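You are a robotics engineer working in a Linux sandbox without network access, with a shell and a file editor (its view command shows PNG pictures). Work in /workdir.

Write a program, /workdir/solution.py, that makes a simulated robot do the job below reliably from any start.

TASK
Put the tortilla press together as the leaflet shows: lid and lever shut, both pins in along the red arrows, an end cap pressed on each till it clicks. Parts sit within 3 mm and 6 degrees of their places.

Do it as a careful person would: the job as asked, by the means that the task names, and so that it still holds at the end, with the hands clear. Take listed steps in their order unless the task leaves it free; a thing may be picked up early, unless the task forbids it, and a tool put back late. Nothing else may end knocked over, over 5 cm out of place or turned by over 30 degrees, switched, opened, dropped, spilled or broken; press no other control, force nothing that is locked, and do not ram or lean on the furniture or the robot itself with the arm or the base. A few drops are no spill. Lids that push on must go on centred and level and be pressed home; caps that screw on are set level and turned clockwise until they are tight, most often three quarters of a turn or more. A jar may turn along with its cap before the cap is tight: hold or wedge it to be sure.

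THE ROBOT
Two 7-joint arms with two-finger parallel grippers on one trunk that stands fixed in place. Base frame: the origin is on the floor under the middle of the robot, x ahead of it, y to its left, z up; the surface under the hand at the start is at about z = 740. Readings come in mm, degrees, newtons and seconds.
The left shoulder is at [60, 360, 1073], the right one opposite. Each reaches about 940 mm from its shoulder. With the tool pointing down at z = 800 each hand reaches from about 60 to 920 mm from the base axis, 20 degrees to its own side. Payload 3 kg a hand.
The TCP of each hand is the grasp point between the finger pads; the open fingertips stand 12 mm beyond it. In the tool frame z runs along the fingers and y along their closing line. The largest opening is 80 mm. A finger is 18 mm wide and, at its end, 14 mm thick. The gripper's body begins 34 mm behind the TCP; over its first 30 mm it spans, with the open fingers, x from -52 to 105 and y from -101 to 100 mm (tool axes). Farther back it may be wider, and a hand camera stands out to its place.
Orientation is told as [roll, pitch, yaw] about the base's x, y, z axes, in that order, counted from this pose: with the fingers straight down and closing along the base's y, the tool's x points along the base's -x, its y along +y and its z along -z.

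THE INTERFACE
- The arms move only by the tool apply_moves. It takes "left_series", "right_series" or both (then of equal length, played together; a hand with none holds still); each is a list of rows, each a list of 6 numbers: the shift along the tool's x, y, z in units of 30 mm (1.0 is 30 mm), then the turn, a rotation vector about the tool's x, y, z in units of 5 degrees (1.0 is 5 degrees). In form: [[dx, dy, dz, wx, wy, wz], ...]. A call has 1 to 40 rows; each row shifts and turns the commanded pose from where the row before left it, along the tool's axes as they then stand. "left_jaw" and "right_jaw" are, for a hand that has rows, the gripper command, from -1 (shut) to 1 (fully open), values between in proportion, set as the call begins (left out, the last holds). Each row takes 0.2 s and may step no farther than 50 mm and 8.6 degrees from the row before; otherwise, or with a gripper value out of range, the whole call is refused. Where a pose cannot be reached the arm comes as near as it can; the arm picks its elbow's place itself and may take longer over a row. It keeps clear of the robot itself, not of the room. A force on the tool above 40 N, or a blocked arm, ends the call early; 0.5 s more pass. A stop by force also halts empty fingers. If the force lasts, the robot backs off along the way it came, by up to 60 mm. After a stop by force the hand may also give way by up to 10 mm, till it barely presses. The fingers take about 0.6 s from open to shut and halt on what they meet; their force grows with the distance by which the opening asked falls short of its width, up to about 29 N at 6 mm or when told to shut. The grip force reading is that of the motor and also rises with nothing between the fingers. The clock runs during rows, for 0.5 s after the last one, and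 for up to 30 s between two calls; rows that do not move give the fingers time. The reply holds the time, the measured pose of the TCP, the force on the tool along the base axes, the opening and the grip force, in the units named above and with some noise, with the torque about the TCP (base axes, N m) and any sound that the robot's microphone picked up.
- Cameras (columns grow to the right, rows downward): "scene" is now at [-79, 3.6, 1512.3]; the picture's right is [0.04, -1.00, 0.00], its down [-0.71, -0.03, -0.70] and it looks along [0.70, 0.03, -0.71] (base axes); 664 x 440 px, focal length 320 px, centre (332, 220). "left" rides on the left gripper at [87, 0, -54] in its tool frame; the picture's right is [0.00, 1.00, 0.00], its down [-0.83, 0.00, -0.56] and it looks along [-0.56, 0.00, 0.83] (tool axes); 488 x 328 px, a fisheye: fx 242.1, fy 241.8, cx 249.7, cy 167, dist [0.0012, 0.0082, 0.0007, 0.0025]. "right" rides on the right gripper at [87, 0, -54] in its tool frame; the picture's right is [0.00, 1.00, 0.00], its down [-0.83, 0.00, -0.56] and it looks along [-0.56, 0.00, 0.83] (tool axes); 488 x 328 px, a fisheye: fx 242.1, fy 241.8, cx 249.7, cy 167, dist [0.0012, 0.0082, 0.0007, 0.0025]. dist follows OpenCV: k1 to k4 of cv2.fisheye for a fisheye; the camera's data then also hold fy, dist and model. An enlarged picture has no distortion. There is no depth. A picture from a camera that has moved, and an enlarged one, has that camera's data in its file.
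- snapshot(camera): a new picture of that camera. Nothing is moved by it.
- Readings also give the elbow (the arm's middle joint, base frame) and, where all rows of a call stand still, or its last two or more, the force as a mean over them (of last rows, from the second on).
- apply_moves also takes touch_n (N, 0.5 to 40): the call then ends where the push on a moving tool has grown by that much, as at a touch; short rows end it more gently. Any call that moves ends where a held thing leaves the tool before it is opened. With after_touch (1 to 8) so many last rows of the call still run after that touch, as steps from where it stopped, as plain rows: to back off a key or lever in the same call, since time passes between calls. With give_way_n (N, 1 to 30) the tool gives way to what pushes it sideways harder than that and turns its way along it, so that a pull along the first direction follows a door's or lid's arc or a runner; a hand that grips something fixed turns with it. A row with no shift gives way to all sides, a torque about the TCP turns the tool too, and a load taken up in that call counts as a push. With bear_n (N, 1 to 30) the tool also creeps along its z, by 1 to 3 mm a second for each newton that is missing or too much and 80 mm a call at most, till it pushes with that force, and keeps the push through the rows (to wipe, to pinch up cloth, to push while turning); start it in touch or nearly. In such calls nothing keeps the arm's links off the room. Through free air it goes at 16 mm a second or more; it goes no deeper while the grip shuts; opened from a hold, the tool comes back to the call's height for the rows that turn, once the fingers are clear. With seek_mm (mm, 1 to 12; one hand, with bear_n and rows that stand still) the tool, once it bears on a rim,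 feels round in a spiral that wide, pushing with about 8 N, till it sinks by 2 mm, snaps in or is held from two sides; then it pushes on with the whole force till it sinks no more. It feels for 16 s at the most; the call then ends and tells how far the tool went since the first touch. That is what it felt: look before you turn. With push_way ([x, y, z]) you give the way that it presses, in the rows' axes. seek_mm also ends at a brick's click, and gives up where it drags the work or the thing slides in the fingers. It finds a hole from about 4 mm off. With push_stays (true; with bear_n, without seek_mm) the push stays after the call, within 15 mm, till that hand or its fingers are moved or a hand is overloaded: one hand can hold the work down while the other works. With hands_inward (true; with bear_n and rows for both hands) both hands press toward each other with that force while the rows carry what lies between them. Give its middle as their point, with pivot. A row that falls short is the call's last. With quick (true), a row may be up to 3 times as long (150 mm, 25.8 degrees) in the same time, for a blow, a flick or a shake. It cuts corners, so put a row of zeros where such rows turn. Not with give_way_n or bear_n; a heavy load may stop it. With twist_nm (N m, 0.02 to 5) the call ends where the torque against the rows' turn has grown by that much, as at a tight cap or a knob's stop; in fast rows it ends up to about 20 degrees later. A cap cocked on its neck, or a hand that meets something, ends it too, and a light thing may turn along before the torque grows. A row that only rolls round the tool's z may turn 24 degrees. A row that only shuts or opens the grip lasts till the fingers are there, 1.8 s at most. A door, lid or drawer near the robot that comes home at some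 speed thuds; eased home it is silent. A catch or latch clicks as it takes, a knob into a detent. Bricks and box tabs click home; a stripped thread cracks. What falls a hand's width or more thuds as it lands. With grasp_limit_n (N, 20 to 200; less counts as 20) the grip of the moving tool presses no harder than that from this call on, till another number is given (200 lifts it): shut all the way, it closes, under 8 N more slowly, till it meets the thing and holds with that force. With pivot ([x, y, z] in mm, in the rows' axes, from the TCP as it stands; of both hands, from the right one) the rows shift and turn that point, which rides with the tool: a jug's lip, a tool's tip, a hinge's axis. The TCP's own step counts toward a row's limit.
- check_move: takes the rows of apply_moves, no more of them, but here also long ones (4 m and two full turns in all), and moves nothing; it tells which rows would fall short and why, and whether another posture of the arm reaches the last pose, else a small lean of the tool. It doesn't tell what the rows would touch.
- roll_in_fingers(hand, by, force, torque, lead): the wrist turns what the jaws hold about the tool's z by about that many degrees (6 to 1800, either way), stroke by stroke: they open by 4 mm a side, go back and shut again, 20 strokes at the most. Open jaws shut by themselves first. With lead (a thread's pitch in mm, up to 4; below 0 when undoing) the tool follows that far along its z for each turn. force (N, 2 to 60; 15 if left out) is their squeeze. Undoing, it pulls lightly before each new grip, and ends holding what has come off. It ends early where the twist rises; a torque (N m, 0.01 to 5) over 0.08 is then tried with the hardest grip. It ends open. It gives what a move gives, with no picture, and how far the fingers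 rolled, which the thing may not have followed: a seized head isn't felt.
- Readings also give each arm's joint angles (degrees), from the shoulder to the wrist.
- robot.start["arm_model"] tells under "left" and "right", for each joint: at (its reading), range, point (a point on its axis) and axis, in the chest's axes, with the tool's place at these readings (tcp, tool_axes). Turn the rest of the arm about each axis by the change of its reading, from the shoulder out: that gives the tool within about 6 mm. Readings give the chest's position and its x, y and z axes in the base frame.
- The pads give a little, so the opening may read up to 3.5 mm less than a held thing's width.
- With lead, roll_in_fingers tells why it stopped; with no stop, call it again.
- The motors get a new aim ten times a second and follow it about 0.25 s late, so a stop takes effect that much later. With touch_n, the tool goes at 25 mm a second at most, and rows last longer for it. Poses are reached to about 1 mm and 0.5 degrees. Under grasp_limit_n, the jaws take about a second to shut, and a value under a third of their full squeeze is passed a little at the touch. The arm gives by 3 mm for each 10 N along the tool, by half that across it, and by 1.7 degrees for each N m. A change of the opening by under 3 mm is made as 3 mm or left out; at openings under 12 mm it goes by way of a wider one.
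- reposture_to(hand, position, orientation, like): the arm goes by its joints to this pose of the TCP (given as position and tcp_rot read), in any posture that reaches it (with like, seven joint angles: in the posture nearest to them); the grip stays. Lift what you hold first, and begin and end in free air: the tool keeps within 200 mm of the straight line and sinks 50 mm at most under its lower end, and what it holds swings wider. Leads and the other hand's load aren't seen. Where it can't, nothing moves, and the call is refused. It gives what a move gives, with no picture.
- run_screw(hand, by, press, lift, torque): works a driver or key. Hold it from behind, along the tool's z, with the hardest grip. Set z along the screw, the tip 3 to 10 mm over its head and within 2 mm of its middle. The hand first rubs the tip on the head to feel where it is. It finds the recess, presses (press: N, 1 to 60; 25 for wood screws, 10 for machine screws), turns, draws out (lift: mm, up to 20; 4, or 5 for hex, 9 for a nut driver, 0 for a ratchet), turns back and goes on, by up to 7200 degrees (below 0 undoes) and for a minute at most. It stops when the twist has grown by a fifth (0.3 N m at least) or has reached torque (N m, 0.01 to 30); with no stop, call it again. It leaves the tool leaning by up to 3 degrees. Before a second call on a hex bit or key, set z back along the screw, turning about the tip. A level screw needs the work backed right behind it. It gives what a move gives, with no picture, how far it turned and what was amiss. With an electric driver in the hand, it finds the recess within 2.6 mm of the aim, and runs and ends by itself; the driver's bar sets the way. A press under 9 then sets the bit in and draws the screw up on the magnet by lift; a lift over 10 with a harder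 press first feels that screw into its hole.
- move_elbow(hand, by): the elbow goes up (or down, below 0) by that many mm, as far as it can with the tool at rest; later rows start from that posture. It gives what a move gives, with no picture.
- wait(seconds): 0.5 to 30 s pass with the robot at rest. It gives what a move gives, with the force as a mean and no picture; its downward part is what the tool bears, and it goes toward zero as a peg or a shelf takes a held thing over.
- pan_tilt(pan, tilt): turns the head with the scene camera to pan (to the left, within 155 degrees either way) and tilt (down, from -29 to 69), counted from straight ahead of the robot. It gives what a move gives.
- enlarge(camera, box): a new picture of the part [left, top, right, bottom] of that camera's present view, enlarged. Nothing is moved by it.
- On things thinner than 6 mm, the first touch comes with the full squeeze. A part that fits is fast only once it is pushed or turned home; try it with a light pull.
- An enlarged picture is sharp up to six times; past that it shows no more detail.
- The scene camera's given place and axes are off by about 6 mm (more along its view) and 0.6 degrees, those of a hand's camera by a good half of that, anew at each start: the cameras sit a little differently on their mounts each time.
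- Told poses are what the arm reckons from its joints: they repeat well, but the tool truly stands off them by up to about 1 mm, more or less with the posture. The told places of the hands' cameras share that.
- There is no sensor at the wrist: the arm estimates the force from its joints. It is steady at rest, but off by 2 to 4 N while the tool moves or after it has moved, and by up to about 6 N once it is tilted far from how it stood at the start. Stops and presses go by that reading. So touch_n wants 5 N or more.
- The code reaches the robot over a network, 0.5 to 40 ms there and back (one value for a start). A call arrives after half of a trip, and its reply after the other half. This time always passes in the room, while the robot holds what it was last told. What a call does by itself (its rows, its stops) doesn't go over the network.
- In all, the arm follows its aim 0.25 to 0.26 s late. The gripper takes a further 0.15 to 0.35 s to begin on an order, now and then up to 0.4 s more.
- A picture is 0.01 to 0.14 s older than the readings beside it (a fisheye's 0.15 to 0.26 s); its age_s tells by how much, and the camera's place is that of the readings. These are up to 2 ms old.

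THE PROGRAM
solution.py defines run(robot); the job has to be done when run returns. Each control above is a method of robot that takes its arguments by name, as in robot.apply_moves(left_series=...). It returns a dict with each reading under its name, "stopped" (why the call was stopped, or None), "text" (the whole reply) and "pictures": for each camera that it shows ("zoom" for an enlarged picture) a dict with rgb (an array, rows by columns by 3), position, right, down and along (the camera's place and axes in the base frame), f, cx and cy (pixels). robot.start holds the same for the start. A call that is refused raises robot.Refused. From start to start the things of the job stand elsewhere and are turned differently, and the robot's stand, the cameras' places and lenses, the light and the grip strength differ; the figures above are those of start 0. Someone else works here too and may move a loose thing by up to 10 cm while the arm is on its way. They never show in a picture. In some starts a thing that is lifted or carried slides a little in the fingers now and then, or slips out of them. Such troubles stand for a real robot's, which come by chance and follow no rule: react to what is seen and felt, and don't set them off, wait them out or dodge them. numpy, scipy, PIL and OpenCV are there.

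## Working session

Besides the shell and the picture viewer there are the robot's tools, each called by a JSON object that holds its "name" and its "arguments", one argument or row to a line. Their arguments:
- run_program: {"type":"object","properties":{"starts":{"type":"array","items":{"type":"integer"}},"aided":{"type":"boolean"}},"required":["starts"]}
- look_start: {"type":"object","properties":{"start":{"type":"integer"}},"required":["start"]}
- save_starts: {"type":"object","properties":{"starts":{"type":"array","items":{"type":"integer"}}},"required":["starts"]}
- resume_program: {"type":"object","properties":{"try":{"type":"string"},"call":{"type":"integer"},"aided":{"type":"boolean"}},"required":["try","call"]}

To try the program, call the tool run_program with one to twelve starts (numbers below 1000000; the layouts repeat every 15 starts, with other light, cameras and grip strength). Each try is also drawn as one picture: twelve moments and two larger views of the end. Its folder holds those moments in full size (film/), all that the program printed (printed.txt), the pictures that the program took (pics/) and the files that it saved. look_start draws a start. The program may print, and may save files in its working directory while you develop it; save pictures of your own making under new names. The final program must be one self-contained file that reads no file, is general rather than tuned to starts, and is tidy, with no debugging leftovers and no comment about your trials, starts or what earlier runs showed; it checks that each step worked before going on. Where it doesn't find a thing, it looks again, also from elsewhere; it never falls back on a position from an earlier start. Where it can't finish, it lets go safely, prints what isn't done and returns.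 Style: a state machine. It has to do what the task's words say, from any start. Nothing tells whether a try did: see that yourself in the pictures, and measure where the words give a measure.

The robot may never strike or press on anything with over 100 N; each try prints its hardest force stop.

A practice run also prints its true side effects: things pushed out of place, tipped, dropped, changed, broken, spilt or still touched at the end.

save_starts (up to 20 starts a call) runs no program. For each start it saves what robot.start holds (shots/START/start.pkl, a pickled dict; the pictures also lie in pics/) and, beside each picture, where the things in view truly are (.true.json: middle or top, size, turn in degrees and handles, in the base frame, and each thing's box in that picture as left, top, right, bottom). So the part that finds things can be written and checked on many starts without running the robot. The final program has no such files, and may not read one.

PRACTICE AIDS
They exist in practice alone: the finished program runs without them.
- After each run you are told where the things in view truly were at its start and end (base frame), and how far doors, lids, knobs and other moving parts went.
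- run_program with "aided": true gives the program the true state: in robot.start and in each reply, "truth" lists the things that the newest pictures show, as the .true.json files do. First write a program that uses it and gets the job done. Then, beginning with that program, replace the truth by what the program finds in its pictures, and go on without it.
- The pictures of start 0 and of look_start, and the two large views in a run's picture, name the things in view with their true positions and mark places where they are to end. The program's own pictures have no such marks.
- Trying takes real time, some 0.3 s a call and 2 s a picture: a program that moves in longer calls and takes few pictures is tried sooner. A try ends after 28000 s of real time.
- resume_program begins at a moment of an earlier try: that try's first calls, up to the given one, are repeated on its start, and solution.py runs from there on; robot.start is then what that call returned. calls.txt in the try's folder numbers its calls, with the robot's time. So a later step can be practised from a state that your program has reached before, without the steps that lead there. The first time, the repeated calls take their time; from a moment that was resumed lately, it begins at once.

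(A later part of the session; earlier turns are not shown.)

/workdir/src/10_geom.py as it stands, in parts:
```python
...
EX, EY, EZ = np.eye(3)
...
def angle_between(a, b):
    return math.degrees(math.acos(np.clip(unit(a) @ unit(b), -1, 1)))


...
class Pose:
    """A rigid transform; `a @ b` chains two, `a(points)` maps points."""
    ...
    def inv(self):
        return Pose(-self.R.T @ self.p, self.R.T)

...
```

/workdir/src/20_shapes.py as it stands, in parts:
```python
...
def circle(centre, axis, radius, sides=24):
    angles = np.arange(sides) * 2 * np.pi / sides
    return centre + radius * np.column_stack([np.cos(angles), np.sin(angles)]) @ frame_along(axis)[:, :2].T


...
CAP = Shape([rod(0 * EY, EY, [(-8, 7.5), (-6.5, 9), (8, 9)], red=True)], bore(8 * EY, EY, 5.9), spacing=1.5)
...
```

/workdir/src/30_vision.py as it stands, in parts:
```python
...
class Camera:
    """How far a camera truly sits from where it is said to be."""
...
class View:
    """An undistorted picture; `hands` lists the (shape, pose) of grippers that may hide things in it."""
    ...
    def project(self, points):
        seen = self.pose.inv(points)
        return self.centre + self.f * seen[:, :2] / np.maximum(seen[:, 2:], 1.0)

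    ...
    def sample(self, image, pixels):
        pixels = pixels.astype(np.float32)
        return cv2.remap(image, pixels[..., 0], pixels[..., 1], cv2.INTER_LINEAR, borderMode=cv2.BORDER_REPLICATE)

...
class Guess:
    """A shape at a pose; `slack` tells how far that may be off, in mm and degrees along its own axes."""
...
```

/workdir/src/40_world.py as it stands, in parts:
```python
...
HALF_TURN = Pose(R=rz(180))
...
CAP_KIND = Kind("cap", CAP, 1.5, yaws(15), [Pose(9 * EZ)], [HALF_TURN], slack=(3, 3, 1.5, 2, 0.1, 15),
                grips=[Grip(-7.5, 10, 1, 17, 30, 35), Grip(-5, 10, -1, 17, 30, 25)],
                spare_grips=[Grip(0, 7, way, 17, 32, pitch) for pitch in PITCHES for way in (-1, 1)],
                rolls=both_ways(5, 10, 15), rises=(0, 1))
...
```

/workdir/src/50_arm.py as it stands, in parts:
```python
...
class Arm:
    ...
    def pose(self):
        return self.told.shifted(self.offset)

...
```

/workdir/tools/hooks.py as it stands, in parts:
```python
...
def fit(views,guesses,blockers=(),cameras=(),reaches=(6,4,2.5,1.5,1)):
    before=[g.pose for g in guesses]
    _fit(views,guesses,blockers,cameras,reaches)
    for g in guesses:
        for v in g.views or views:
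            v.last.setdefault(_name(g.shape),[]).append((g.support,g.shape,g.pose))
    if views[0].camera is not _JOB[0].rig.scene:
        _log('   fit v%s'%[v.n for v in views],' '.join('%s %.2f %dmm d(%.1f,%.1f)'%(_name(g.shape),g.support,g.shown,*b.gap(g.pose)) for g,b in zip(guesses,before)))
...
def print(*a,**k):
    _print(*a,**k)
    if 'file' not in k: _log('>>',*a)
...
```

```bash
cd /workdir && cat src/70_skills.py
```

```text
# ---------------------------------------------------------------- looking and handling

IN_HAND = {LID_KIND: (0.5, 6, 4, 5, 0.5, 0.4), LEVER_KIND: (0.5, 6, 4, 5, 1, 0.5), PIN_KIND: (0.5, 4, 2, 5, 0.1, 1),
           CAP_KIND: (0.5, 3, 3, 4, 0.1, 2)}       # how far a part may lie from its grip, in mm and degrees
AT_SEAT = {LID_KIND: (3, 3, 2, 1.5, 1.5, 3), LEVER_KIND: (3, 3, 2, 1.5, 2, 3), PIN_KIND: (1, 5, 1, 1, 0.1, 1),
           CAP_KIND: (1, 5, 1, 1.5, 0.1, 1.5)}       # and from its seat
NEARLY_KNOWN = (2, 2, 0.7, 0.03, 0.03, 0.5)


class Skills:
    """What the states are made of: each skill does its bit or raises Trouble."""

    def __init__(self, robot):
        self.world = World()
        self.rig = Rig(robot, self.world)
        self.arms = self.rig.arms
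        self.planner = Planner(self.world, self.arms)

    def arm_near(self, point):
        return self.arms["left" if point[1] > 40 else "right"]

    def make_way(self, arm):
        arm.other.travel(arm.other.park)

    def sight(self, arm, point, distance, radius, way=None):
        """A view of a point along about that heading, or else along the arm."""
        way = heading(point - arm.shoulder) if way is None else way
        tool = next(arm.viewpoints(point, distance, way + np.array(both_ways(*range(20, 181, 20)))), None)
        if tool is None:
            raise Trouble(f"the {arm.side} hand has no place to look from")
        arm.travel(tool)
        return arm.look(point, radius)

    def locate(self, arm, thing, way=None):
        """Finds a thing again from nearby; gives the view."""
        self.make_way(arm)
        radius = thing.shape.radius + 35
        view = self.sight(arm, thing.middle, 130 + radius, radius, way)
        if not self.world.find(thing, view, self.world.nearby(thing, 30)):
            raise Trouble(f"the {thing.name} is not where it was seen")
        self.refit(thing, [view])
        return view

    def refit(self, thing, views):
        """Makes a thing's pose exact; the last view has to bear it out."""
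        others = self.world.bodies(thing)
        guess = self.world.rate(thing, thing.pose, views, others, (4, 2.5, 1.5, 1))
        guess = self.world.rate(thing, guess.pose, views[-1:], others, (1.5, 1), np.minimum(thing.kind.slack, 0.5))
        if guess.score < thing.kind.enough:
            raise Trouble(f"the {thing.name} is not where it was seen")
        thing.pose = guess.pose

    def calibrate_camera(self, arm):
        """Finds how a hand's camera sits, from the base seen from three sides and from the finger pads."""
        base = self.world.base
        arm.camera.pose = Pose()
        self.make_way(arm)
        way, views = heading(base.middle - arm.shoulder), []
        for distance, turned in ((400, 15), (270, -5), (300, -45)):
            views.append(self.sight(arm, base.middle, distance, 150, way + turned * arm.sign))
            if not self.world.find(base, views[-1], self.world.nearby(base, 45 if len(views) == 1 else 8)):
                raise Trouble("the base is not where it was seen")
        guesses, others = [Guess(base.shape, base.pose, (5, 5, 1, 0.1, 0.1, 3), list(views))], self.world.bodies(base)
        fit(views, guesses, others, [arm.camera], (8, 6, 4, 2.5, 1.5, 1))
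        for opening, places, radius in ((30, [0], 34), (80, [44, -44], 20)):
            arm.jaws(opening)
            close = [arm.look(arm.pose([0, y, 3]), radius) for y in places]
            for view in close:
                view.hands = []
            guesses.append(Guess(pads_shape(arm.opening), arm.pose, [0.01] * 6, close))
        fit(views, guesses, others, [arm.camera], (4, 2.5, 1.5, 1, 0.6))
        if min(guess.support for guess in guesses) < 0.5:
            raise Trouble(f"the {arm.side} camera could not be calibrated")
        base.pose = guesses[0].pose

    def correct_scene_camera(self, view):
        """Shifts the scene camera so that it sees the base where the hands have seen it."""
        base, camera = self.world.base, self.rig.scene
        seen = Thing(BASE_KIND)
        seen.pose = base.pose
        if self.world.find(seen, view, self.world.nearby(seen, 45), [base]):
            camera.pose = view.told.inv @ view.pose.shifted(base.pose.p - seen.pose.p)
            fit([view], [Guess(base.shape, base.pose, [0.01] * 6)], cameras=[camera], reaches=(4, 2.5, 1.5))

    def take(self, picking, views=()):
        """Grips a thing, looking at it on the way down."""
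        arm, thing, grip, views = picking.arm, picking.thing, picking.grip, list(views)
        self.make_way(arm)
        arm.jaws(grip.opening)
        arm.travel(backed(picking.tool, HOVER))
        for back in (30, 20):
            views.append(arm.look(thing.middle, thing.shape.radius + 15))
            self.refit(thing, views)
            picking = next(self.planner.pickings(thing, [grip], [arm], margin=2), picking)
            if arm.feel(backed(picking.tool, back)):
                raise Trouble(f"something is in the way of the {thing.name}")
        arm.settle(backed(picking.tool, 20))
        if arm.feel(picking.tool) and arm.pose.gap(picking.tool)[0] > 2.5:
            raise Trouble(f"something is in the way of the {thing.name}")
        arm.settle(picking.tool)
        self.grip(arm, thing, arm.pose.inv @ rolled(thing.pose, picking.roll), grip)

    def grip(self, arm, thing, place, grip):
        arm.jaws(0)
        if abs(arm.opening - grip.width) > 3:
            raise Trouble(f"the {arm.side} hand missed the {thing.name}")
        thing.pose, arm.load = None, Load(thing, place, grip)

    def lift(self, arm):
        if arm.feel(arm.pose.shifted(25 * EZ), 14):
            raise Trouble(f"the {arm.load.thing.name} is caught on something")

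    def let_go(self, arm, opening=None):
        load, arm.load = arm.load, None
        load.thing.pose = arm.pose @ load.place
        arm.jaws(opening or load.grip.opening)

    def back_off(self, arm):
        arm.move(backed(arm.pose, 20), 5)
        arm.move(backed(arm.pose, 30).shifted(10 * EZ))

    def lay(self, arm, pose):
        """Puts what a hand holds down on the table, at that pose."""
        tool = pose @ arm.load.place.inv
        arm.travel(tool.shifted(45 * EZ))
        arm.feel(tool.shifted(-4 * EZ), 6)
        self.let_go(arm)
        self.back_off(arm)

    def see_load(self, arm, view):
        """Finds how the part lies in the hand."""
        load = arm.load
        thing, others, best = load.thing, self.world.bodies(), None
        shifts = itertools.product(both_ways(6, 12), both_ways(5), both_ways(10, 20))
        for y, z, pitch in shifts:
            start = arm.pose @ load.place @ Pose([0, y, z] + load.grip.pose.p, rx(pitch)) @ Pose(-load.grip.pose.p)
            guess = self.world.rate(thing, start, [view], others, (3, 2, 1.2, 0.8), IN_HAND[thing.kind])
            best = guess if best is None or guess.support > best.support else best
            if best.support > 0.6:
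                break
        if best.support < 0.4:
            raise Trouble(f"the {thing.name} has shifted in the hand")
        load.place = arm.pose.inv @ best.pose

    def see_base(self, arm, view, slack=NEARLY_KNOWN):
        """Corrects the pose of the base, as far as it shows in a close view."""
        base = self.world.base
        others = self.world.bodies(base) + ([(arm.load.thing.shape, arm.pose @ arm.load.place)] if arm.load else [])
        guess = self.world.rate(base, base.pose, [view], others, (4, 2.5, 1.5, 1), slack)
        if guess.shown > 60:
            if guess.support < 0.35:
                raise Trouble("the base is not where it was seen")
            base.pose = guess.pose

    def look_at_work(self, arm, step):
        """Sees the hinge and the part in the hand in one picture."""
        base = self.world.base
        if step.kind in (PIN_KIND, CAP_KIND):
            hole = base.pose(step.hole + 24 * unit(step.out))
            view = arm.look((hole + arm.pose.p) / 2, norm(hole - arm.pose.p) / 2 + 35)
        else:
            view = arm.look(arm.pose([35, 0, 25]), 120)
        if arm.load:
            self.see_load(arm, view)
        self.see_base(arm, view)

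    def line_up(self, arm, step, where):
        """Brings the part in the hand to a pose in the base's axes, till the camera shows it there."""
        for _ in range(5):
            goal = self.world.base.pose @ where @ arm.load.place.inv
            if arm.pose.gap(goal)[0] > 5 and arm.feel(goal):
                raise Trouble(f"the {arm.load.thing.name} has met something")
            arm.settle(goal)
            self.look_at_work(arm, step)
            distance, angle = (arm.pose @ arm.load.place).gap(self.world.base.pose @ where)
            if distance < 0.6 and angle < 1.0:
                return
        raise Trouble(f"the {arm.load.thing.name} could not be lined up")

    def bring(self, seating, step):
        """Carries the part in the hand to above the way into its seat, and looks."""
        arm = seating.arm
        arm.travel(self.world.base.pose @ seating.seat.shifted(1.2 * step.out + 35 * EZ) @ arm.load.place.inv)
        self.look_at_work(arm, step)

    def short_of(self, arm, step):
        """How far the part in the hand still is from its seat, along the way in."""
        return (self.world.base.pose.inv((arm.pose @ arm.load.place).p) - step.seat.p) @ unit(step.out)

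    def set_fingertips(self, index, grip, out, others):
        """Puts shut fingertips against the end of a pin or cap that is `out` mm from its seat, and pushes it home."""
        step, base = STEPS[index], self.world.base
        seating = self.planner.seating(index, base.pose, others, [grip])
        if seating is None:
            raise Trouble(f"the {step.name} is out of reach")
        arm = seating.arm

        def tool(by):
            return base.pose @ seating.seat.shifted(by * unit(step.out)) @ grip.pose

        arm.jaws(0)
        arm.travel(backed(tool(out + 6), 55))
        self.see_base(arm, arm.look(base.pose(step.hole), 70))
        if arm.feel(tool(out + 6)):
            raise Trouble(f"something is in the way of the {step.name}")
        arm.settle(tool(out + 6))
        arm.feel(tool(0), 10)
        return arm

    def press_together(self, arms, way):
        """Both hands press toward each other till the cap clicks, then ease off; tells whether it did."""
        self.rig.sounds.clear()
        ways = {arm.side: -arm.sign * way for arm in arms}

        def shift(by, step):
            self.rig.call("apply_moves", **{arm.side + "_series": arm.shift_rows(by * ways[arm.side], step) + STILL * 3
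                                            for arm in arms})

        def force():
            return min(-arm.force @ ways[arm.side] for arm in arms)

        pressed = 0.0
        while not self.rig.sounds and force() < 30 and pressed < 26:
            shift(1.5, 0.75)
            pressed += 1.5
        while pressed > 0 and force() > 3:
            ease = min(pressed, 0.5 * force())
            shift(-ease, 1.5)
            pressed -= ease
        return bool(self.rig.sounds)
```

```bash
cd /workdir && cat src/80_job.py tools/hooks.py
```

```text
# ---------------------------------------------------------------- the state machine

MOST_TROUBLES = 1


class Job(Skills):
    """Each state is a method that returns the next state, or None at the end."""

    def __init__(self, robot):
        super().__init__(robot)
        self.calibrated = self.corrected = False
        self.placed_for = None      # the hinge for which the base was last slid into place
        self.part = self.seating = self.view = None
        self.clicked = False
        self.troubles = 0

    @property
    def step(self):
        return STEPS[self.world.done]

    def run(self):
        state = self.survey
        while state:
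            try:
                state = state()
            except Trouble as trouble:
                print(f"Trouble: {trouble}.")
                self.troubles += 1
                if state == self.give_up:
                    break
                state = self.recover if self.troubles <= MOST_TROUBLES else self.give_up
        left = [step.name for step in STEPS[self.world.done:]]
        print("Not done: " + ", ".join(left) + "." if left else "The press is put together.")

    def survey(self):
        """Finds all things with the scene camera."""
        world = self.world
        for arm in self.arms.values():
            arm.travel(arm.park)
        view = self.rig.overview()
        if self.calibrated and not self.corrected:
            self.correct_scene_camera(view)
            self.corrected = True
        if not world.find(world.table, view, world.haunts(world.table)) and world.table.pose is None:
            raise Trouble("the table was not found")
        things = [thing for thing in world.things if not self.holder(thing)]
        for thing in things:
            thing.pose = None
        for thing in things:
            world.find(thing, view, world.haunts(thing))
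        return self.look_around if self.missing() else self.calibrate

    def holder(self, thing):
        return next((arm for arm in self.arms.values() if arm.load and arm.load.thing is thing), None)

    def missing(self):
        return [thing for thing in (self.world.base, *self.world.loose) if thing.pose is None and not self.holder(thing)]

    def look_around(self):
        """Searches the table with the hands' cameras for what the scene camera did not find."""
        world = self.world
        for y, x in itertools.product((90, 270, 450, -90, -270, -450), (90, 270)):
            point = np.array([world.table.pose.p[0] + x, world.table.pose.p[1] + y, TABLE_Z])
            arm = self.arm_near(point)
            if self.missing():
                self.make_way(arm)
                view = self.sight(arm, point, 330, 200)
                for thing in self.missing():
                    world.find(thing, view, [[(lies, point, 100) for lies, _, _ in areas[:2]]
                                             for areas in world.haunts(thing)])
        if world.base.pose is None:
            raise Trouble("the base was not found")
        return self.calibrate

    def calibrate(self):
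        if self.calibrated:
            return self.resume
        for arm in self.arms.values():
            self.calibrate_camera(arm)
        self.calibrated = True
        return self.survey

    def resume(self):
        """Goes on after a survey: with the part in the hand if there is one, else with a look at its seat."""
        world = self.world
        arm = next((arm for arm in self.arms.values() if arm.load), None)
        self.locate(arm.other if arm else self.arm_near(world.base.middle), world.base)
        if arm:
            seatings = self.planner.seatings(world.done, world.base.pose, world.bodies(world.base), [arm.load.grip])
            self.seating = next((seating for seating in seatings if seating.arm is arm), None)
            arm.load.tries += 1
            if self.seating and arm.load.tries < 2 and self.planner.hinge_cost(world.base.pose, world.done, 2) < math.inf:
                self.make_way(arm)
                return self.fitting()
            self.lay(arm, self.planner.free_place(arm))
            return self.survey
        return self.check if self.troubles else self.plan

    def plan(self):
        """Chooses what comes next for the present step."""
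        world, planner = self.world, self.planner
        cost = planner.hinge_cost(world.base.pose, world.done, 2)
        awkward = cost > 25 or planner.blocks(world.base.pose)
        if cost == math.inf or (awkward and world.done % 3 == 0 and self.placed_for != world.done):
            return self.move_base
        parts = world.parts(self.step.kind)
        if not parts:
            raise Trouble(f"no {self.step.kind.name} was found")
        self.part = next((part for part in parts if planner.fetching(part)), parts[0])
        return self.fetch

    def move_base(self):
        """Slides the base to where both hands can work on the present hinge."""
        world, base = self.world, self.world.base
        sliding = self.planner.sliding()
        again, self.placed_for = self.placed_for == world.done, world.done
        if sliding is None:
            raise Trouble("there is no place for the base where the hands can work")
        self.troubles += again
        picking, track = sliding
        arm = picking.arm
        self.take(picking)
        arm.follow([pose @ arm.load.place.inv for pose in track])
        arm.settle(track[-1] @ arm.load.place.inv)
        self.let_go(arm)
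        self.back_off(arm)
        self.locate(arm, base)
        if world.done % 3:
            world.count_out()
            return self.check
        return self.plan

    def fetch(self):
        """Takes the part so that it can be fitted, or else leads to a state that makes this possible."""
        world, part, step = self.world, self.part, self.step
        fetching = self.planner.fetching(part)
        arm = fetching[0].arm if fetching else self.arm_near(part.middle)
        if step.kind in (LID_KIND, LEVER_KIND):
            self.locate(arm, world.base)
        along = heading(part.pose.R[:, 1] * np.sign(part.pose.R[:, 1] @ (part.middle - arm.shoulder + 300 * EX)))
        self.view = self.locate(arm, part, along if step.kind is CAP_KIND else None)
        fetching = self.planner.fetching(part)
        if fetching is None:
            return self.hand_over if step.kind is LEVER_KIND and self.planner.handover(part) else self.ferry
        picking, self.seating = fetching
        self.take(picking, [self.view] * (picking.arm is arm))
        self.lift(picking.arm)
        return self.fitting()

    def fitting(self):
        return {PIN_KIND: self.insert_pin, CAP_KIND: self.put_cap}.get(self.step.kind, self.set_down)

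    def hand_over(self):
        """Turns a lever that lies on its side upright, by passing it from one hand to the other."""
        picking, pose, self.seating = self.planner.handover(self.part)
        giver, taker, grip = picking.arm, self.seating.arm, self.seating.grip
        self.take(picking, [self.view])
        self.lift(giver)
        giver.travel(pose @ giver.load.place.inv)
        giver.settle(pose @ giver.load.place.inv)
        self.see_load(giver, giver.look(giver.pose.p, 120))
        self.part.pose = giver.pose @ giver.load.place
        taker.jaws(44)
        taker.travel(backed(self.part.pose @ grip.pose, 110))
        for back in (45, 0):
            self.refit(self.part, [taker.look(self.part.middle, 120)])
            if taker.feel(backed(self.part.pose @ grip.pose, back)):
                raise Trouble("the hands could not pass the lever")
        taker.settle(self.part.pose @ grip.pose)
        self.grip(taker, self.part, taker.pose.inv @ self.part.pose, grip)
        giver.load = None
        giver.jaws(44)
        giver.move(backed(giver.pose, 110), 10)
        self.make_way(taker)
        return self.set_down

    def ferry(self):
        """Lays a part that is out of reach, or lies awkwardly, where it can be fetched."""
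        ferrying = self.planner.ferrying(self.part)
        if ferrying is None:
            raise Trouble(f"the {self.part.name} is out of reach")
        picking, pose = ferrying
        self.troubles += 1
        self.take(picking)
        self.lift(picking.arm)
        self.lay(picking.arm, rolled(pose, 0))
        return self.plan

    def set_down(self):
        """Lowers the lid or the lever, with its knuckle between the ears."""
        step, seating, arm = self.step, self.seating, self.seating.arm
        self.bring(seating, step)
        for aside in (0, 0, 1.2, -1.2):
            seat = seating.seat.shifted(aside * EX)
            self.line_up(arm, step, seat.shifted(step.out))
            arm.feel(self.world.base.pose @ seat.shifted(-2 * EZ) @ arm.load.place.inv)
            if self.short_of(arm, step) < 2:
                self.let_go(arm)
                self.back_off(arm)
                return self.check
            arm.move(self.world.base.pose @ seat.shifted(step.out) @ arm.load.place.inv, 5)
        raise Trouble(f"the {step.name} does not go between the ears")

    def insert_pin(self):
        """Slides the pin in along the red arrow, as far as the fingers can hold it."""
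        step, seating, arm = self.step, self.seating, self.seating.arm
        way = unit(step.out)
        self.bring(seating, step)
        for _ in range(3):
            self.line_up(arm, step, seating.seat.shifted(step.out))
            for short in (42, seating.short):
                arm.feel(self.world.base.pose @ seating.seat.shifted(short * way) @ arm.load.place.inv, 7)
                self.look_at_work(arm, step)
                if self.short_of(arm, step) > short + 4:
                    break
            else:
                self.let_go(arm, 28)
                self.back_off(arm)
                return self.push_pin
            arm.shift(self.world.base.pose.R @ way * (norm(step.out) - self.short_of(arm, step)), 4)
        raise Trouble("the pin does not go in")

    def push_pin(self):
        """Pushes the pin home with the fingertips."""
        world, step = self.world, self.step
        out = (world.base.pose.inv(self.part.pose.p) - step.seat.p) @ unit(step.out)
        arm = self.set_fingertips(world.done, BACKING, out, world.bodies(world.base, self.part))
        self.part.pose = world.base.pose @ step.seat
        self.withdraw(arm, step)
        return self.check

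    def withdraw(self, arm, step):
        arm.shift(self.world.base.pose.R @ unit(step.out) * 5, 3)
        self.back_off(arm)

    def put_cap(self):
        """Slides the cap onto the pin and presses it till it clicks, while the other hand backs the pin's head."""
        world, step, seating, arm = self.world, self.step, self.seating, self.seating.arm
        self.bring(seating, step)
        self.set_fingertips(world.done - 1, BACKING, 4, world.bodies(world.base))
        self.line_up(arm, step, seating.seat.shifted(step.out))
        arm.feel(world.base.pose @ seating.seat @ arm.load.place.inv, 10)
        if self.short_of(arm, step) > 6:
            arm.shift(world.base.pose.R @ unit(step.out) * 14, 4)
            raise Trouble("the cap does not go onto the pin")
        self.clicked = self.press_together(self.arms.values(), -world.base.pose.R[:, 0])
        self.let_go(arm, 26)
        self.withdraw(arm.other, STEPS[world.done - 1])
        self.withdraw(arm, step)
        return self.check

    def press_cap(self):
        """Presses a cap that is on its pin, but has not clicked, with the fingertips."""
        world, step = self.world, self.step
        others = world.bodies(world.base, self.part)
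        self.troubles += 1
        backer = self.set_fingertips(world.done - 1, BACKING, 12, others)
        presser = self.set_fingertips(world.done, PRESSING, 12, others)
        self.clicked = self.press_together(self.arms.values(), -world.base.pose.R[:, 0])
        self.withdraw(backer, STEPS[world.done - 1])
        self.withdraw(presser, step)
        return self.check

    def check(self):
        """Looks whether the part of the present step is in its seat, and leads on accordingly."""
        world, step = self.world, self.step
        off = self.measure(step)
        if off is None:
            return self.plan
        along, across, angle = off
        print(f"The {step.name} is {along:.1f} mm out, {across:.1f} mm aside and {angle:.1f} degrees off.")
        if across > 1.8 or angle > 4:
            self.troubles += 1
            return self.plan
        if step.kind is PIN_KIND and along > 1.5:
            self.troubles += 1
            return self.push_pin
        if step.kind is CAP_KIND and (along > 2 or not self.clicked):
            return self.press_cap
        if along > 2:
            self.troubles += 1
            return self.plan
        world.count_in(self.part)
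        self.clicked = False
        return self.plan if world.loose else self.finish

    def measure(self, step):
        """Finds a part at its seat; gives how far it is out and aside (mm) and turned (degrees), or None."""
        world, base = self.world, self.world.base
        arm = self.arms[step.sides[0]]
        self.make_way(arm)
        small = step.kind in (PIN_KIND, CAP_KIND)
        point = base.pose(step.hole * ([1, 1, 1] if small else [1, 0.5, 1]))
        views = [self.sight(arm, point, 170 if small else 250, 75 if small else 140, base.pose.yaw + 90 + turned)
                 for turned in (25, -25)]
        candidates = [thing for thing in world.loose if thing.kind is step.kind]
        part = min(candidates, key=lambda thing: norm(thing.middle - point) if thing.pose else 100)
        others, best = world.bodies(base, part), None
        for out in np.arange(0, norm(step.out) - 5, 7) if small else (0,):
            guesses = [Guess(base.shape, base.pose, NEARLY_KNOWN),
                       Guess(part.shape, base.pose @ step.seat.shifted(out * unit(step.out)), AT_SEAT[step.kind])]
            fit(views, guesses, others, reaches=(4, 2.5, 1.5, 1))
            best = guesses if best is None or guesses[1].support > best[1].support else best
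            if best[1].support > 0.65:
                break
        if best[0].support < 0.35:
            raise Trouble("the base is not where it was seen")
        base.pose = best[0].pose
        if best[1].support < 0.45:
            if part.pose and norm(part.middle - point) < 100:
                part.pose = None
            return None
        self.part, part.pose = part, best[1].pose
        seen = base.pose.inv @ part.pose
        off = seen(step.seat.inv(step.hole) * (not small)) - (step.seat.p if small else step.hole)
        along = off @ unit(step.out)
        angle = angle_between(seen.R[:, 1], step.seat.R[:, 1]) if small else step.seat.gap(seen)[1]
        return along, norm(off - along * unit(step.out)), angle

    def recover(self):
        """Gets the hands clear without dropping anything, then starts over from a survey."""
        self.get_clear()
        if self.world.done % 3 and not any(arm.load for arm in self.arms.values()):
            self.world.count_out()
        return self.survey

    def get_clear(self):
        for arm in self.arms.values():
            if arm.load and arm.load.thing is self.world.base:
                self.let_go(arm)
            if arm.pose.p[2] < TABLE_Z + 110:
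                if not arm.load:
                    arm.jaws(max(arm.opening + 10, 26) if arm.opening > 3 else arm.opening)
                if arm.feel(arm.pose.shifted(50 * EZ), 12) and arm.load:
                    self.let_go(arm)
                    arm.feel(backed(arm.pose, 50), 12)

    def give_up(self):
        self.get_clear()
        for arm in self.arms.values():
            if arm.load:
                self.lay(arm, self.planner.free_place(arm))
        return self.finish

    def finish(self):
        for arm in self.arms.values():
            arm.travel(arm.park)
        return None


def run(robot):
    Job(robot).run()


# ---- dev hooks (not part of the final program)
import time as _t, pickle as _pk, os as _os
_LOG=open('log.txt','w'); _N=[0]; _T0=_t.time(); _JOB=[None]
def _log(*a): print('%5.0f'%(_t.time()-_T0),*a,file=_LOG,flush=True)
def _overlay(view,things):
    im=view.rgb.copy()
    for shape,pose in things:
        P,T,w=shape.outline(pose.inv(view.pose.p)); P=pose(P); ok=view.shows(P)
        for u,ww in zip(view.project(P[ok]),w[ok]): cv2.circle(im,(int(u[0]*16),int(u[1]*16)),13,(0,255,0) if ww>.5 else (0,160,255),-1,cv2.LINE_AA,4)
    return im
_VIEWS=[]
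_view_init=View.__init__
def _vi(self,picture,camera,hands=()):
    _view_init(self,picture,camera,hands); self.n=len(_VIEWS); self.last={}; self.picture=picture; _VIEWS.append(self)
View.__init__=_vi
_fit=fit
def _name(shape):
    for k in ('BASE','LID','LEVER','PIN','CAP','PIN_REST','CAP_REST','LEVER_REST','TABLE','LEAFLET'):
        if globals()[k] is shape: return k
    return 'PRESS' if len(shape.solids)>10 else 'pads'
def fit(views,guesses,blockers=(),cameras=(),reaches=(6,4,2.5,1.5,1)):
    before=[g.pose for g in guesses]
    _fit(views,guesses,blockers,cameras,reaches)
    for g in guesses:
        for v in g.views or views:
            v.last.setdefault(_name(g.shape),[]).append((g.support,g.shape,g.pose))
    if views[0].camera is not _JOB[0].rig.scene:
        _log('   fit v%s'%[v.n for v in views],' '.join('%s %.2f %dmm d(%.1f,%.1f)'%(_name(g.shape),g.support,g.shown,*b.gap(g.pose)) for g,b in zip(guesses,before)))
def _wrap(cls,name,after=None):
    f=getattr(cls,name)
    def g(self,*a,**k):
        if after is None: _log(name.upper(),'done',self.world.done,'call',_N[0])
        r=f(self,*a,**k)
        if after: after(self,r,*a,**k)
        return r
    g.__name__=name; setattr(cls,name,g)
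for _n in 'survey look_around calibrate resume plan move_base fetch hand_over ferry set_down insert_pin push_pin put_cap press_cap check recover give_up finish'.split(): _wrap(Job,_n)
_wrap(Arm,'feel',lambda s,r,goal,*a: _log('  feel',s.side,goal,'touch' if r else '','e',np.round(s.pose.p-goal.p,1),'F',s.force))
_wrap(Arm,'travel',lambda s,r,goal: goal is s.park or _log('  travel',s.side,goal,'e',np.round(s.pose.p-goal.p,1)))
_wrap(Arm,'jaws',lambda s,r,o: _log('  jaws',s.side,o,s.opening))
_wrap(Skills,'see_load',lambda s,r,arm,v: _log('  load',arm.load.grip.pose.inv.inv@arm.load.place))
_TRUTH={}
def _err(thing,pose):
    c=[t for k,t in _TRUTH.items() if k[0].endswith(thing.name)]
    if not c or pose is None: return ''
    m=pose(thing.kind.shape.middle); t=min(c,key=lambda t:norm(np.array(t['centre'])-m))
    return 'truth-est %s'%np.round(np.array(t['centre'])-m,1)
_wrap(Skills,'refit',lambda s,r,thing,v: _log('  at',thing.name,thing.pose,_err(thing,thing.pose)))
_call=Rig.call
def _c(self,control,**a):
    r=_call(self,control,**a); _N[0]+=1
    if r.get('truth') and control in ('enlarge','snapshot'):
        for n in {t['name'] for t in r['truth']}:
            for k in [k for k in _TRUTH if k[0]==n]: del _TRUTH[k]
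        for i,t in enumerate(r['truth']): _TRUTH[t['name'],i]=t
    odd={k:v for k,v in r.items() if not k.startswith(('left_','right_','chest','head','text','truth','pictures','clock')) and v}
    if odd: _log('  !',odd)
    if 'left_series' in a and 'right_series' in a: _log('  both',*[(x.pose.p.round(1),x.force,x.opening) for x in self.arms.values()])
    return r
Rig.call=_c
_print=print
def print(*a,**k):
    _print(*a,**k)
    if 'file' not in k: _log('>>',*a)
def run(robot):
    job=_JOB[0]=Job(robot)
    try: job.run()
    finally:
        _os.makedirs('views',exist_ok=True)
        for v in _VIEWS:
            th=[]
            for k,l in v.last.items(): th+=[(s,p) for _,s,p in ([l[-1]] if v.camera is not job.rig.scene else sorted(l,key=lambda x:-x[0])[:1])]
            cv2.imwrite('views/%d.jpg'%v.n,_overlay(v,th)[...,::-1],[1,92])
        _pk.dump([dict(picture=v.picture,camera=(v.camera.pose.p,v.camera.pose.R),hands=[(p.p,p.R) for _,p in v.hands],last={k:[(a,p.p,p.R) for a,_,p in l] for k,l in v.last.items()}) for v in _VIEWS],open('views.pkl','wb'))
        _log('END calls',_N[0])
```

```bash
cd /workdir; grep -v '  ! {"' runs/015_start0/log.txt | sed -n '/^.*FETCH done 2/,/Trouble/p' | cut -c1-200
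```

```text
  325 FETCH done 2 call 189
  333   travel left (561.0, 256.5, 860.7 | -180.0, -0.0, -99.0) e [ 0.1 -0.1  1. ]
  334    fit v[39] CAP 0.80 110mm d(1.8,1.5)
  334    fit v[39] CAP 0.80 148mm d(1.7,2.0)
  334    fit v[39] CAP 0.81 110mm d(0.2,0.3)
  334    fit v[39] CAP 0.81 110mm d(0.0,0.0)
  334   at cap (563.2, 266.4, 769.4 | 0.6, -0.0, -10.7) truth-est [-0.2  2.6 -0.4]
  337   jaws left 30 29.8
  342   travel left (552.0, 207.5, 852.5 | 180.0, -35.6, 79.3) e [-0.3 -0.1 -0. ]
  344    fit v[39, 40] CAP 0.76 202mm d(2.0,0.1)
  344    fit v[40] CAP 0.73 91mm d(0.3,0.0)
  344   at cap (563.3, 267.6, 768.0 | 0.6, -0.0, -10.8) truth-est [-0.3  1.4  1. ]
  347   feel left (558.6, 243.0, 802.3 | 180.0, -35.6, 79.2)  e [-0.3 -0.2 -1.1] F [0.79 2.9  1.67]
  348    fit v[39, 40, 41] CAP 0.72 301mm d(1.2,0.7)
  348    fit v[41] CAP 0.71 101mm d(0.5,0.0)
  348   at cap (563.4, 268.3, 767.4 | 1.0, -0.0, -10.4) truth-est [-0.4  0.7  1.6]
  350   feel left (559.9, 249.2, 793.5 | 180.0, -36.0, 79.6)  e [0.4 0.5 0.2] F [0.31 2.48 0.86]
  355   feel left (562.0, 260.7, 777.3 | 180.0, -36.0, 79.6)  e [ 0.  -0.5  0.6] F [-0.31  2.78  1.19]
  361   jaws left 0 17.0
  364   feel left (561.7, 261.3, 802.5 | 179.8, -35.8, 79.4)  e [-0.2  0.2  0. ] F [0.51 2.89 1.51]
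  364 PUT_CAP done 2 call 213
  379   travel left (773.9, 104.6, 827.8 | 179.7, -34.7, -100.3) e [ 0.2  0.9 -0.6]
  381    fit v[42] CAP 0.70 116mm d(2.0,3.6)
  381   load (0.1, -0.9, 1.8 | 3.7, 0.2, -0.4)
  381    fit v[42] PRESS 0.78 639mm d(1.0,0.4)
  384   jaws right 0 0.0
  391   travel right (746.4, -38.3, 838.6 | 179.9, 25.1, -100.6) e [ 0.7 -0.9 -0.7]
  393    fit v[43] PRESS 0.70 657mm d(1.3,0.1)
  396   feel right (751.7, -14.5, 789.1 | 179.9, 25.1, -100.5)  e [ 0.2 -0.4 -0.2] F [-0.09 -0.09  0.06]
  404   feel right (753.5, -4.6, 789.2 | 179.9, 25.1, -100.5)  e [-0.7 -0.1  0.7] F [ 0.58 -1.2  -0.29]
  407   feel left (772.9, 100.4, 791.9 | 179.8, -31.2, -99.9)  e [-0.4 -0.3  0.2] F [0.48 0.81 0.48]
  415    fit v[44] CAP 0.65 129mm d(1.5,4.1)
  415   load (0.8, -0.2, 2.9 | 6.2, -0.1, 2.8)
  415    fit v[44] PRESS 0.79 444mm d(1.7,0.0)
  425    fit v[45] CAP 0.66 125mm d(0.8,3.5)
  425   load (0.9, 0.1, 3.7 | 4.3, -0.4, 5.8)
  425    fit v[45] PRESS 0.79 429mm d(0.4,0.2)
  434    fit v[46] CAP 0.69 123mm d(0.3,1.5)
  434   load (0.9, 0.2, 4.0 | 3.2, -0.4, 6.8)
  434    fit v[46] PRESS 0.76 421mm d(0.3,0.0)
  444    fit v[47] CAP 0.69 125mm d(0.5,0.5)
  444   load (0.9, -0.0, 3.5 | 3.7, -0.4, 6.7)
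  444    fit v[47] PRESS 0.75 376mm d(0.5,0.2)
  451    fit v[48] CAP 0.68 125mm d(0.7,0.3)
  451   load (1.0, 0.2, 4.2 | 3.4, -0.5, 6.9)
  451    fit v[48] PRESS 0.76 418mm d(0.3,0.2)
  454   ! {'stopped': "stopped in row 6 (left hand): the force on the tool changed by as much as was asked; the commanded pose now lies on the row's line, as far along as the tool got", "left joints a
  454   feel left (770.5, 81.7, 788.3 | 179.9, -31.5, -107.2) touch e [2.4 8.9 0.6] F [0.6 0.1 0.3]
  457 >> Trouble: the cap does not go onto the pin.
```

```bash
cd /workdir && cat tools/views.py; ls runs/015_start0; python3 tools/views.py runs/015_start0 3 0.6 44 45 46 48 52 55
```

```text
import cv2,sys,numpy as np,glob
d=glob.glob('/workdir/runs/%03d_*'%int(sys.argv[1]))[0]; cols=int(sys.argv[2]); sc=float(sys.argv[3])
ims=[]
for n in sys.argv[4:]:
    im=cv2.imread('%s/views/%s.jpg'%(d,n)); im=cv2.resize(im,None,fx=sc,fy=sc,interpolation=cv2.INTER_AREA); cv2.putText(im,n,(4,18),0,.6,(0,255,255),2); ims.append(im)
h=max(i.shape[0] for i in ims); w=max(i.shape[1] for i in ims)
ims=[cv2.copyMakeBorder(i,0,h-i.shape[0],0,w-i.shape[1],0) for i in ims]
while len(ims)%cols: ims.append(ims[0]*0)
cv2.imwrite('/workdir/v/a.png',np.vstack([np.hstack(ims[i:i+cols]) for i in range(0,len(ims),cols)]))
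calls.txt
film
film.png
log.txt
pics
printed.txt
solution.py
views
views.pklTraceback (most recent call last):
  File "/workdir/tools/views.py", line 2, in <module>
    d=glob.glob('/workdir/runs/%03d_*'%int(sys.argv[1]))[0]; cols=int(sys.argv[2]); sc=float(sys.argv[3])
                                       ~~~^^^^^^^^^^^^^
ValueError: invalid literal for int() with base 10: 'runs/015_start0'
```

```bash
cd /workdir && python3 tools/views.py 15 3 0.9 39 41 42 44 46 48
```

```text
(no output)
```

View /workdir/v/a.png

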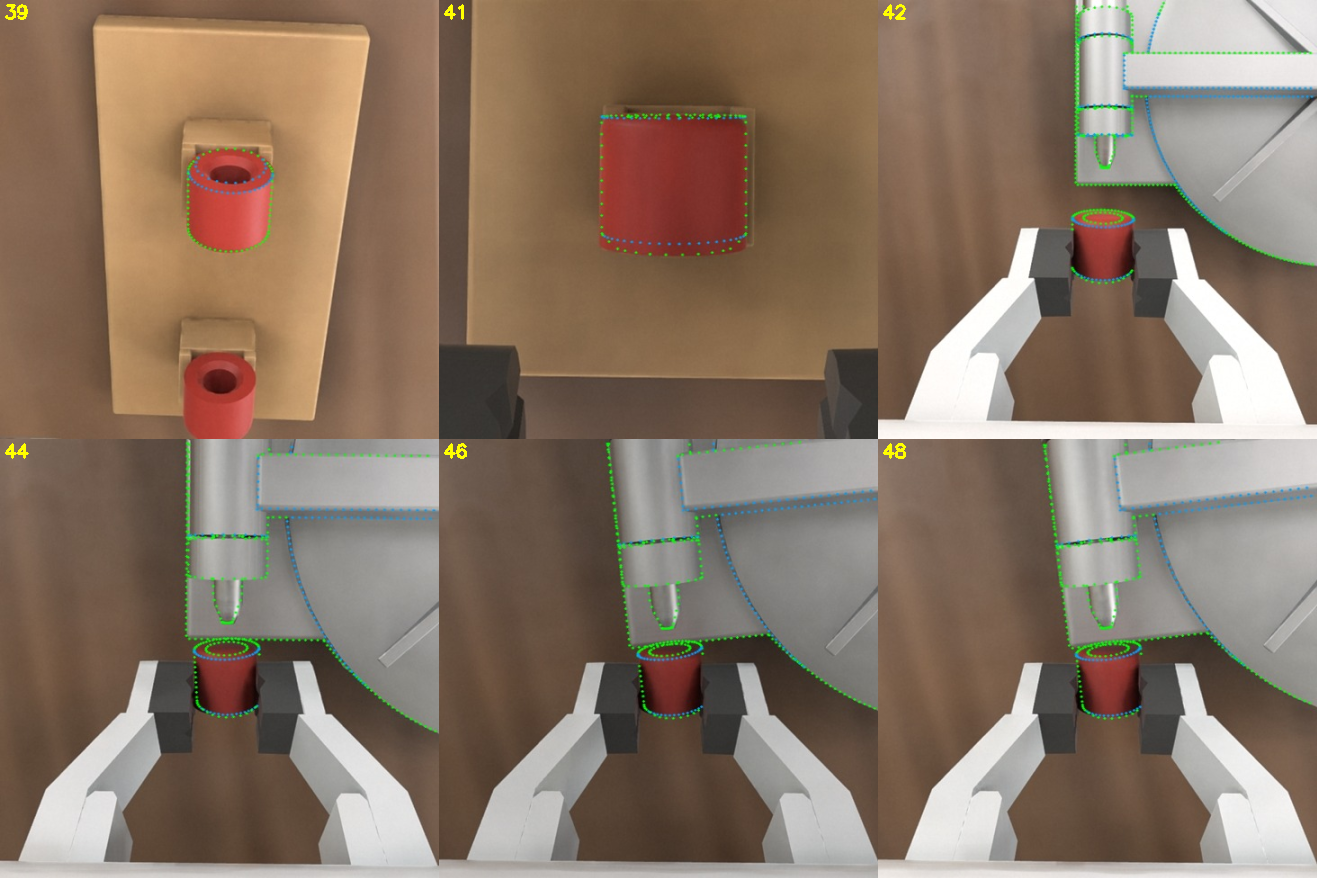

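```bash
cd /workdir && cat tools/dev.py && cat tools/build.sh && cat > exp/t6.py <<'E'
import sys,pickle; sys.path.insert(0,'/workdir/tools')
from dev import *
V=pickle.load(open('/workdir/runs/015_start0/views.pkl','rb'))
def mk(n):
    d=V[n]; c=Camera(3,.4); c.pose=Pose(*d['camera']); v=View(d['picture'],c); return v,d
for n in (39,40,41,42,44):
    v,d=mk(n); _,p,R=d['last']['CAP'][-1]; pose=Pose(p,R)
    for tw in (Pose(),HALF_TURN):
        g=Guess(CAP,pose@tw,CAP_KIND.slack); fit([v],[g],reaches=(3,2,1.5,1)); q=g.pose
        eye=q.inv(v.pose.p); side=np.sign(eye[1])
        out=[]
        for r in (0.5,2,3.5,5,6.3,7.2):
            s=v.sample(v.image[...,0].copy(),v.project(q(circle(8*side*EY,EY,r)))[None])[0]; out.append('%.2f/%.2f'%(np.median(s),np.percentile(s,10)))
        print(n,'%.2f'%g.support,q,'side',side,'ang %.0f'%angle_between(eye,side*EY),*out)
E
python3 exp/t6.py
```

```text
import pickle,glob,time,sys,os
for f in sorted(glob.glob('/workdir/src/*.py')):
    if os.path.basename(f)[:2]<=os.environ.get('UPTO','99'): exec(compile(open(f).read(),f,'exec'))
def overlay(view,things,sc=1.0,col=None):
    im=cv2.resize(view.rgb,None,fx=sc,fy=sc,interpolation=cv2.INTER_CUBIC)
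    for shape,pose in things:
        P,T,w=shape.outline(pose.inv(view.pose.p)); P=pose(P)
        ok=view.pose.inv(P)[:,2]>5
        for u,ww in zip((view.project(P[ok])+.5)*sc-.5,w[ok]):
            if abs(u).max()<5000: cv2.circle(im,(int(u[0]*16),int(u[1]*16)),13,col or ((0,255,0) if ww>.5 else (0,160,255)),-1,cv2.LINE_AA,4)
    return im
def sheet(ims,cols,out='/workdir/v/a.png'):
    h=max(i.shape[0] for i in ims); w=max(i.shape[1] for i in ims)
    ims=[cv2.copyMakeBorder(i,0,h-i.shape[0],0,w-i.shape[1],0) for i in ims]
    while len(ims)%cols: ims.append(ims[0]*0)
    cv2.imwrite(out,np.vstack([np.hstack(ims[i:i+cols]) for i in range(0,len(ims),cols)])[...,::-1])
#!/bin/bash
cd /workdir; cat src/*.py > solution.py; [ "$1" = final ] || cat tools/hooks.py $@ >> solution.py; python3 -c "exec(open('solution.py').read())" && wc -l solution.py
39 0.80 (563.3, 266.9, 768.6 | 0.8, -0.0, -10.7) side -1.0 ang 59 5.36/5.21 5.38/4.96 5.34/4.91 5.31/4.86 5.29/4.79 5.31/4.87
39 0.80 (563.5, 267.7, 769.1 | 0.2, 0.0, 169.2) side 1.0 ang 57 4.95/4.94 4.94/4.90 5.15/4.82 5.26/4.79 5.35/5.32 5.36/5.33
40 0.74 (563.3, 267.5, 768.7 | 0.8, -0.0, -10.9) side -1.0 ang 82 5.11/5.09 5.08/5.02 5.07/4.98 5.09/4.90 5.10/4.92 5.15/4.97
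40 0.79 (563.5, 268.7, 768.2 | -0.3, 0.0, 169.2) side 1.0 ang 81 5.17/5.16 5.17/5.16 5.16/5.13 5.16/5.10 5.24/5.15 5.25/5.17
41 0.75 (563.6, 268.5, 770.3 | 0.6, -0.0, -11.0) side 1.0 ang 85 4.94/4.93 4.93/4.92 4.93/4.90 4.92/4.87 4.92/4.83 4.91/4.85
41 0.79 (563.5, 268.7, 769.6 | -0.8, 0.0, 169.0) side -1.0 ang 85 4.88/4.87 4.88/4.86 4.89/4.84 4.86/4.80 4.83/4.76 4.88/4.77
42 0.73 (773.0, 98.9, 819.4 | 3.7, 0.1, 169.3) side 1.0 ang 70 5.40/5.39 5.40/5.38 5.40/5.37 5.39/5.37 5.38/5.36 5.36/5.32
42 0.88 (772.8, 98.1, 819.2 | -1.0, -0.2, -10.8) side -1.0 ang 73 5.38/5.38 5.38/5.37 5.37/5.35 5.36/5.28 5.35/5.14 5.29/5.04
44 0.65 (771.1, 94.2, 783.0 | 2.4, -0.1, 172.2) side 1.0 ang 67 4.77/4.76 4.79/4.72 4.79/4.69 4.82/4.66 4.83/4.61 4.84/4.57
44 0.80 (771.2, 93.7, 782.3 | -0.4, 0.1, -10.7) side -1.0 ang 70 4.72/4.71 4.74/4.69 4.74/4.66 4.74/4.62 4.74/4.55 4.73/4.57
```

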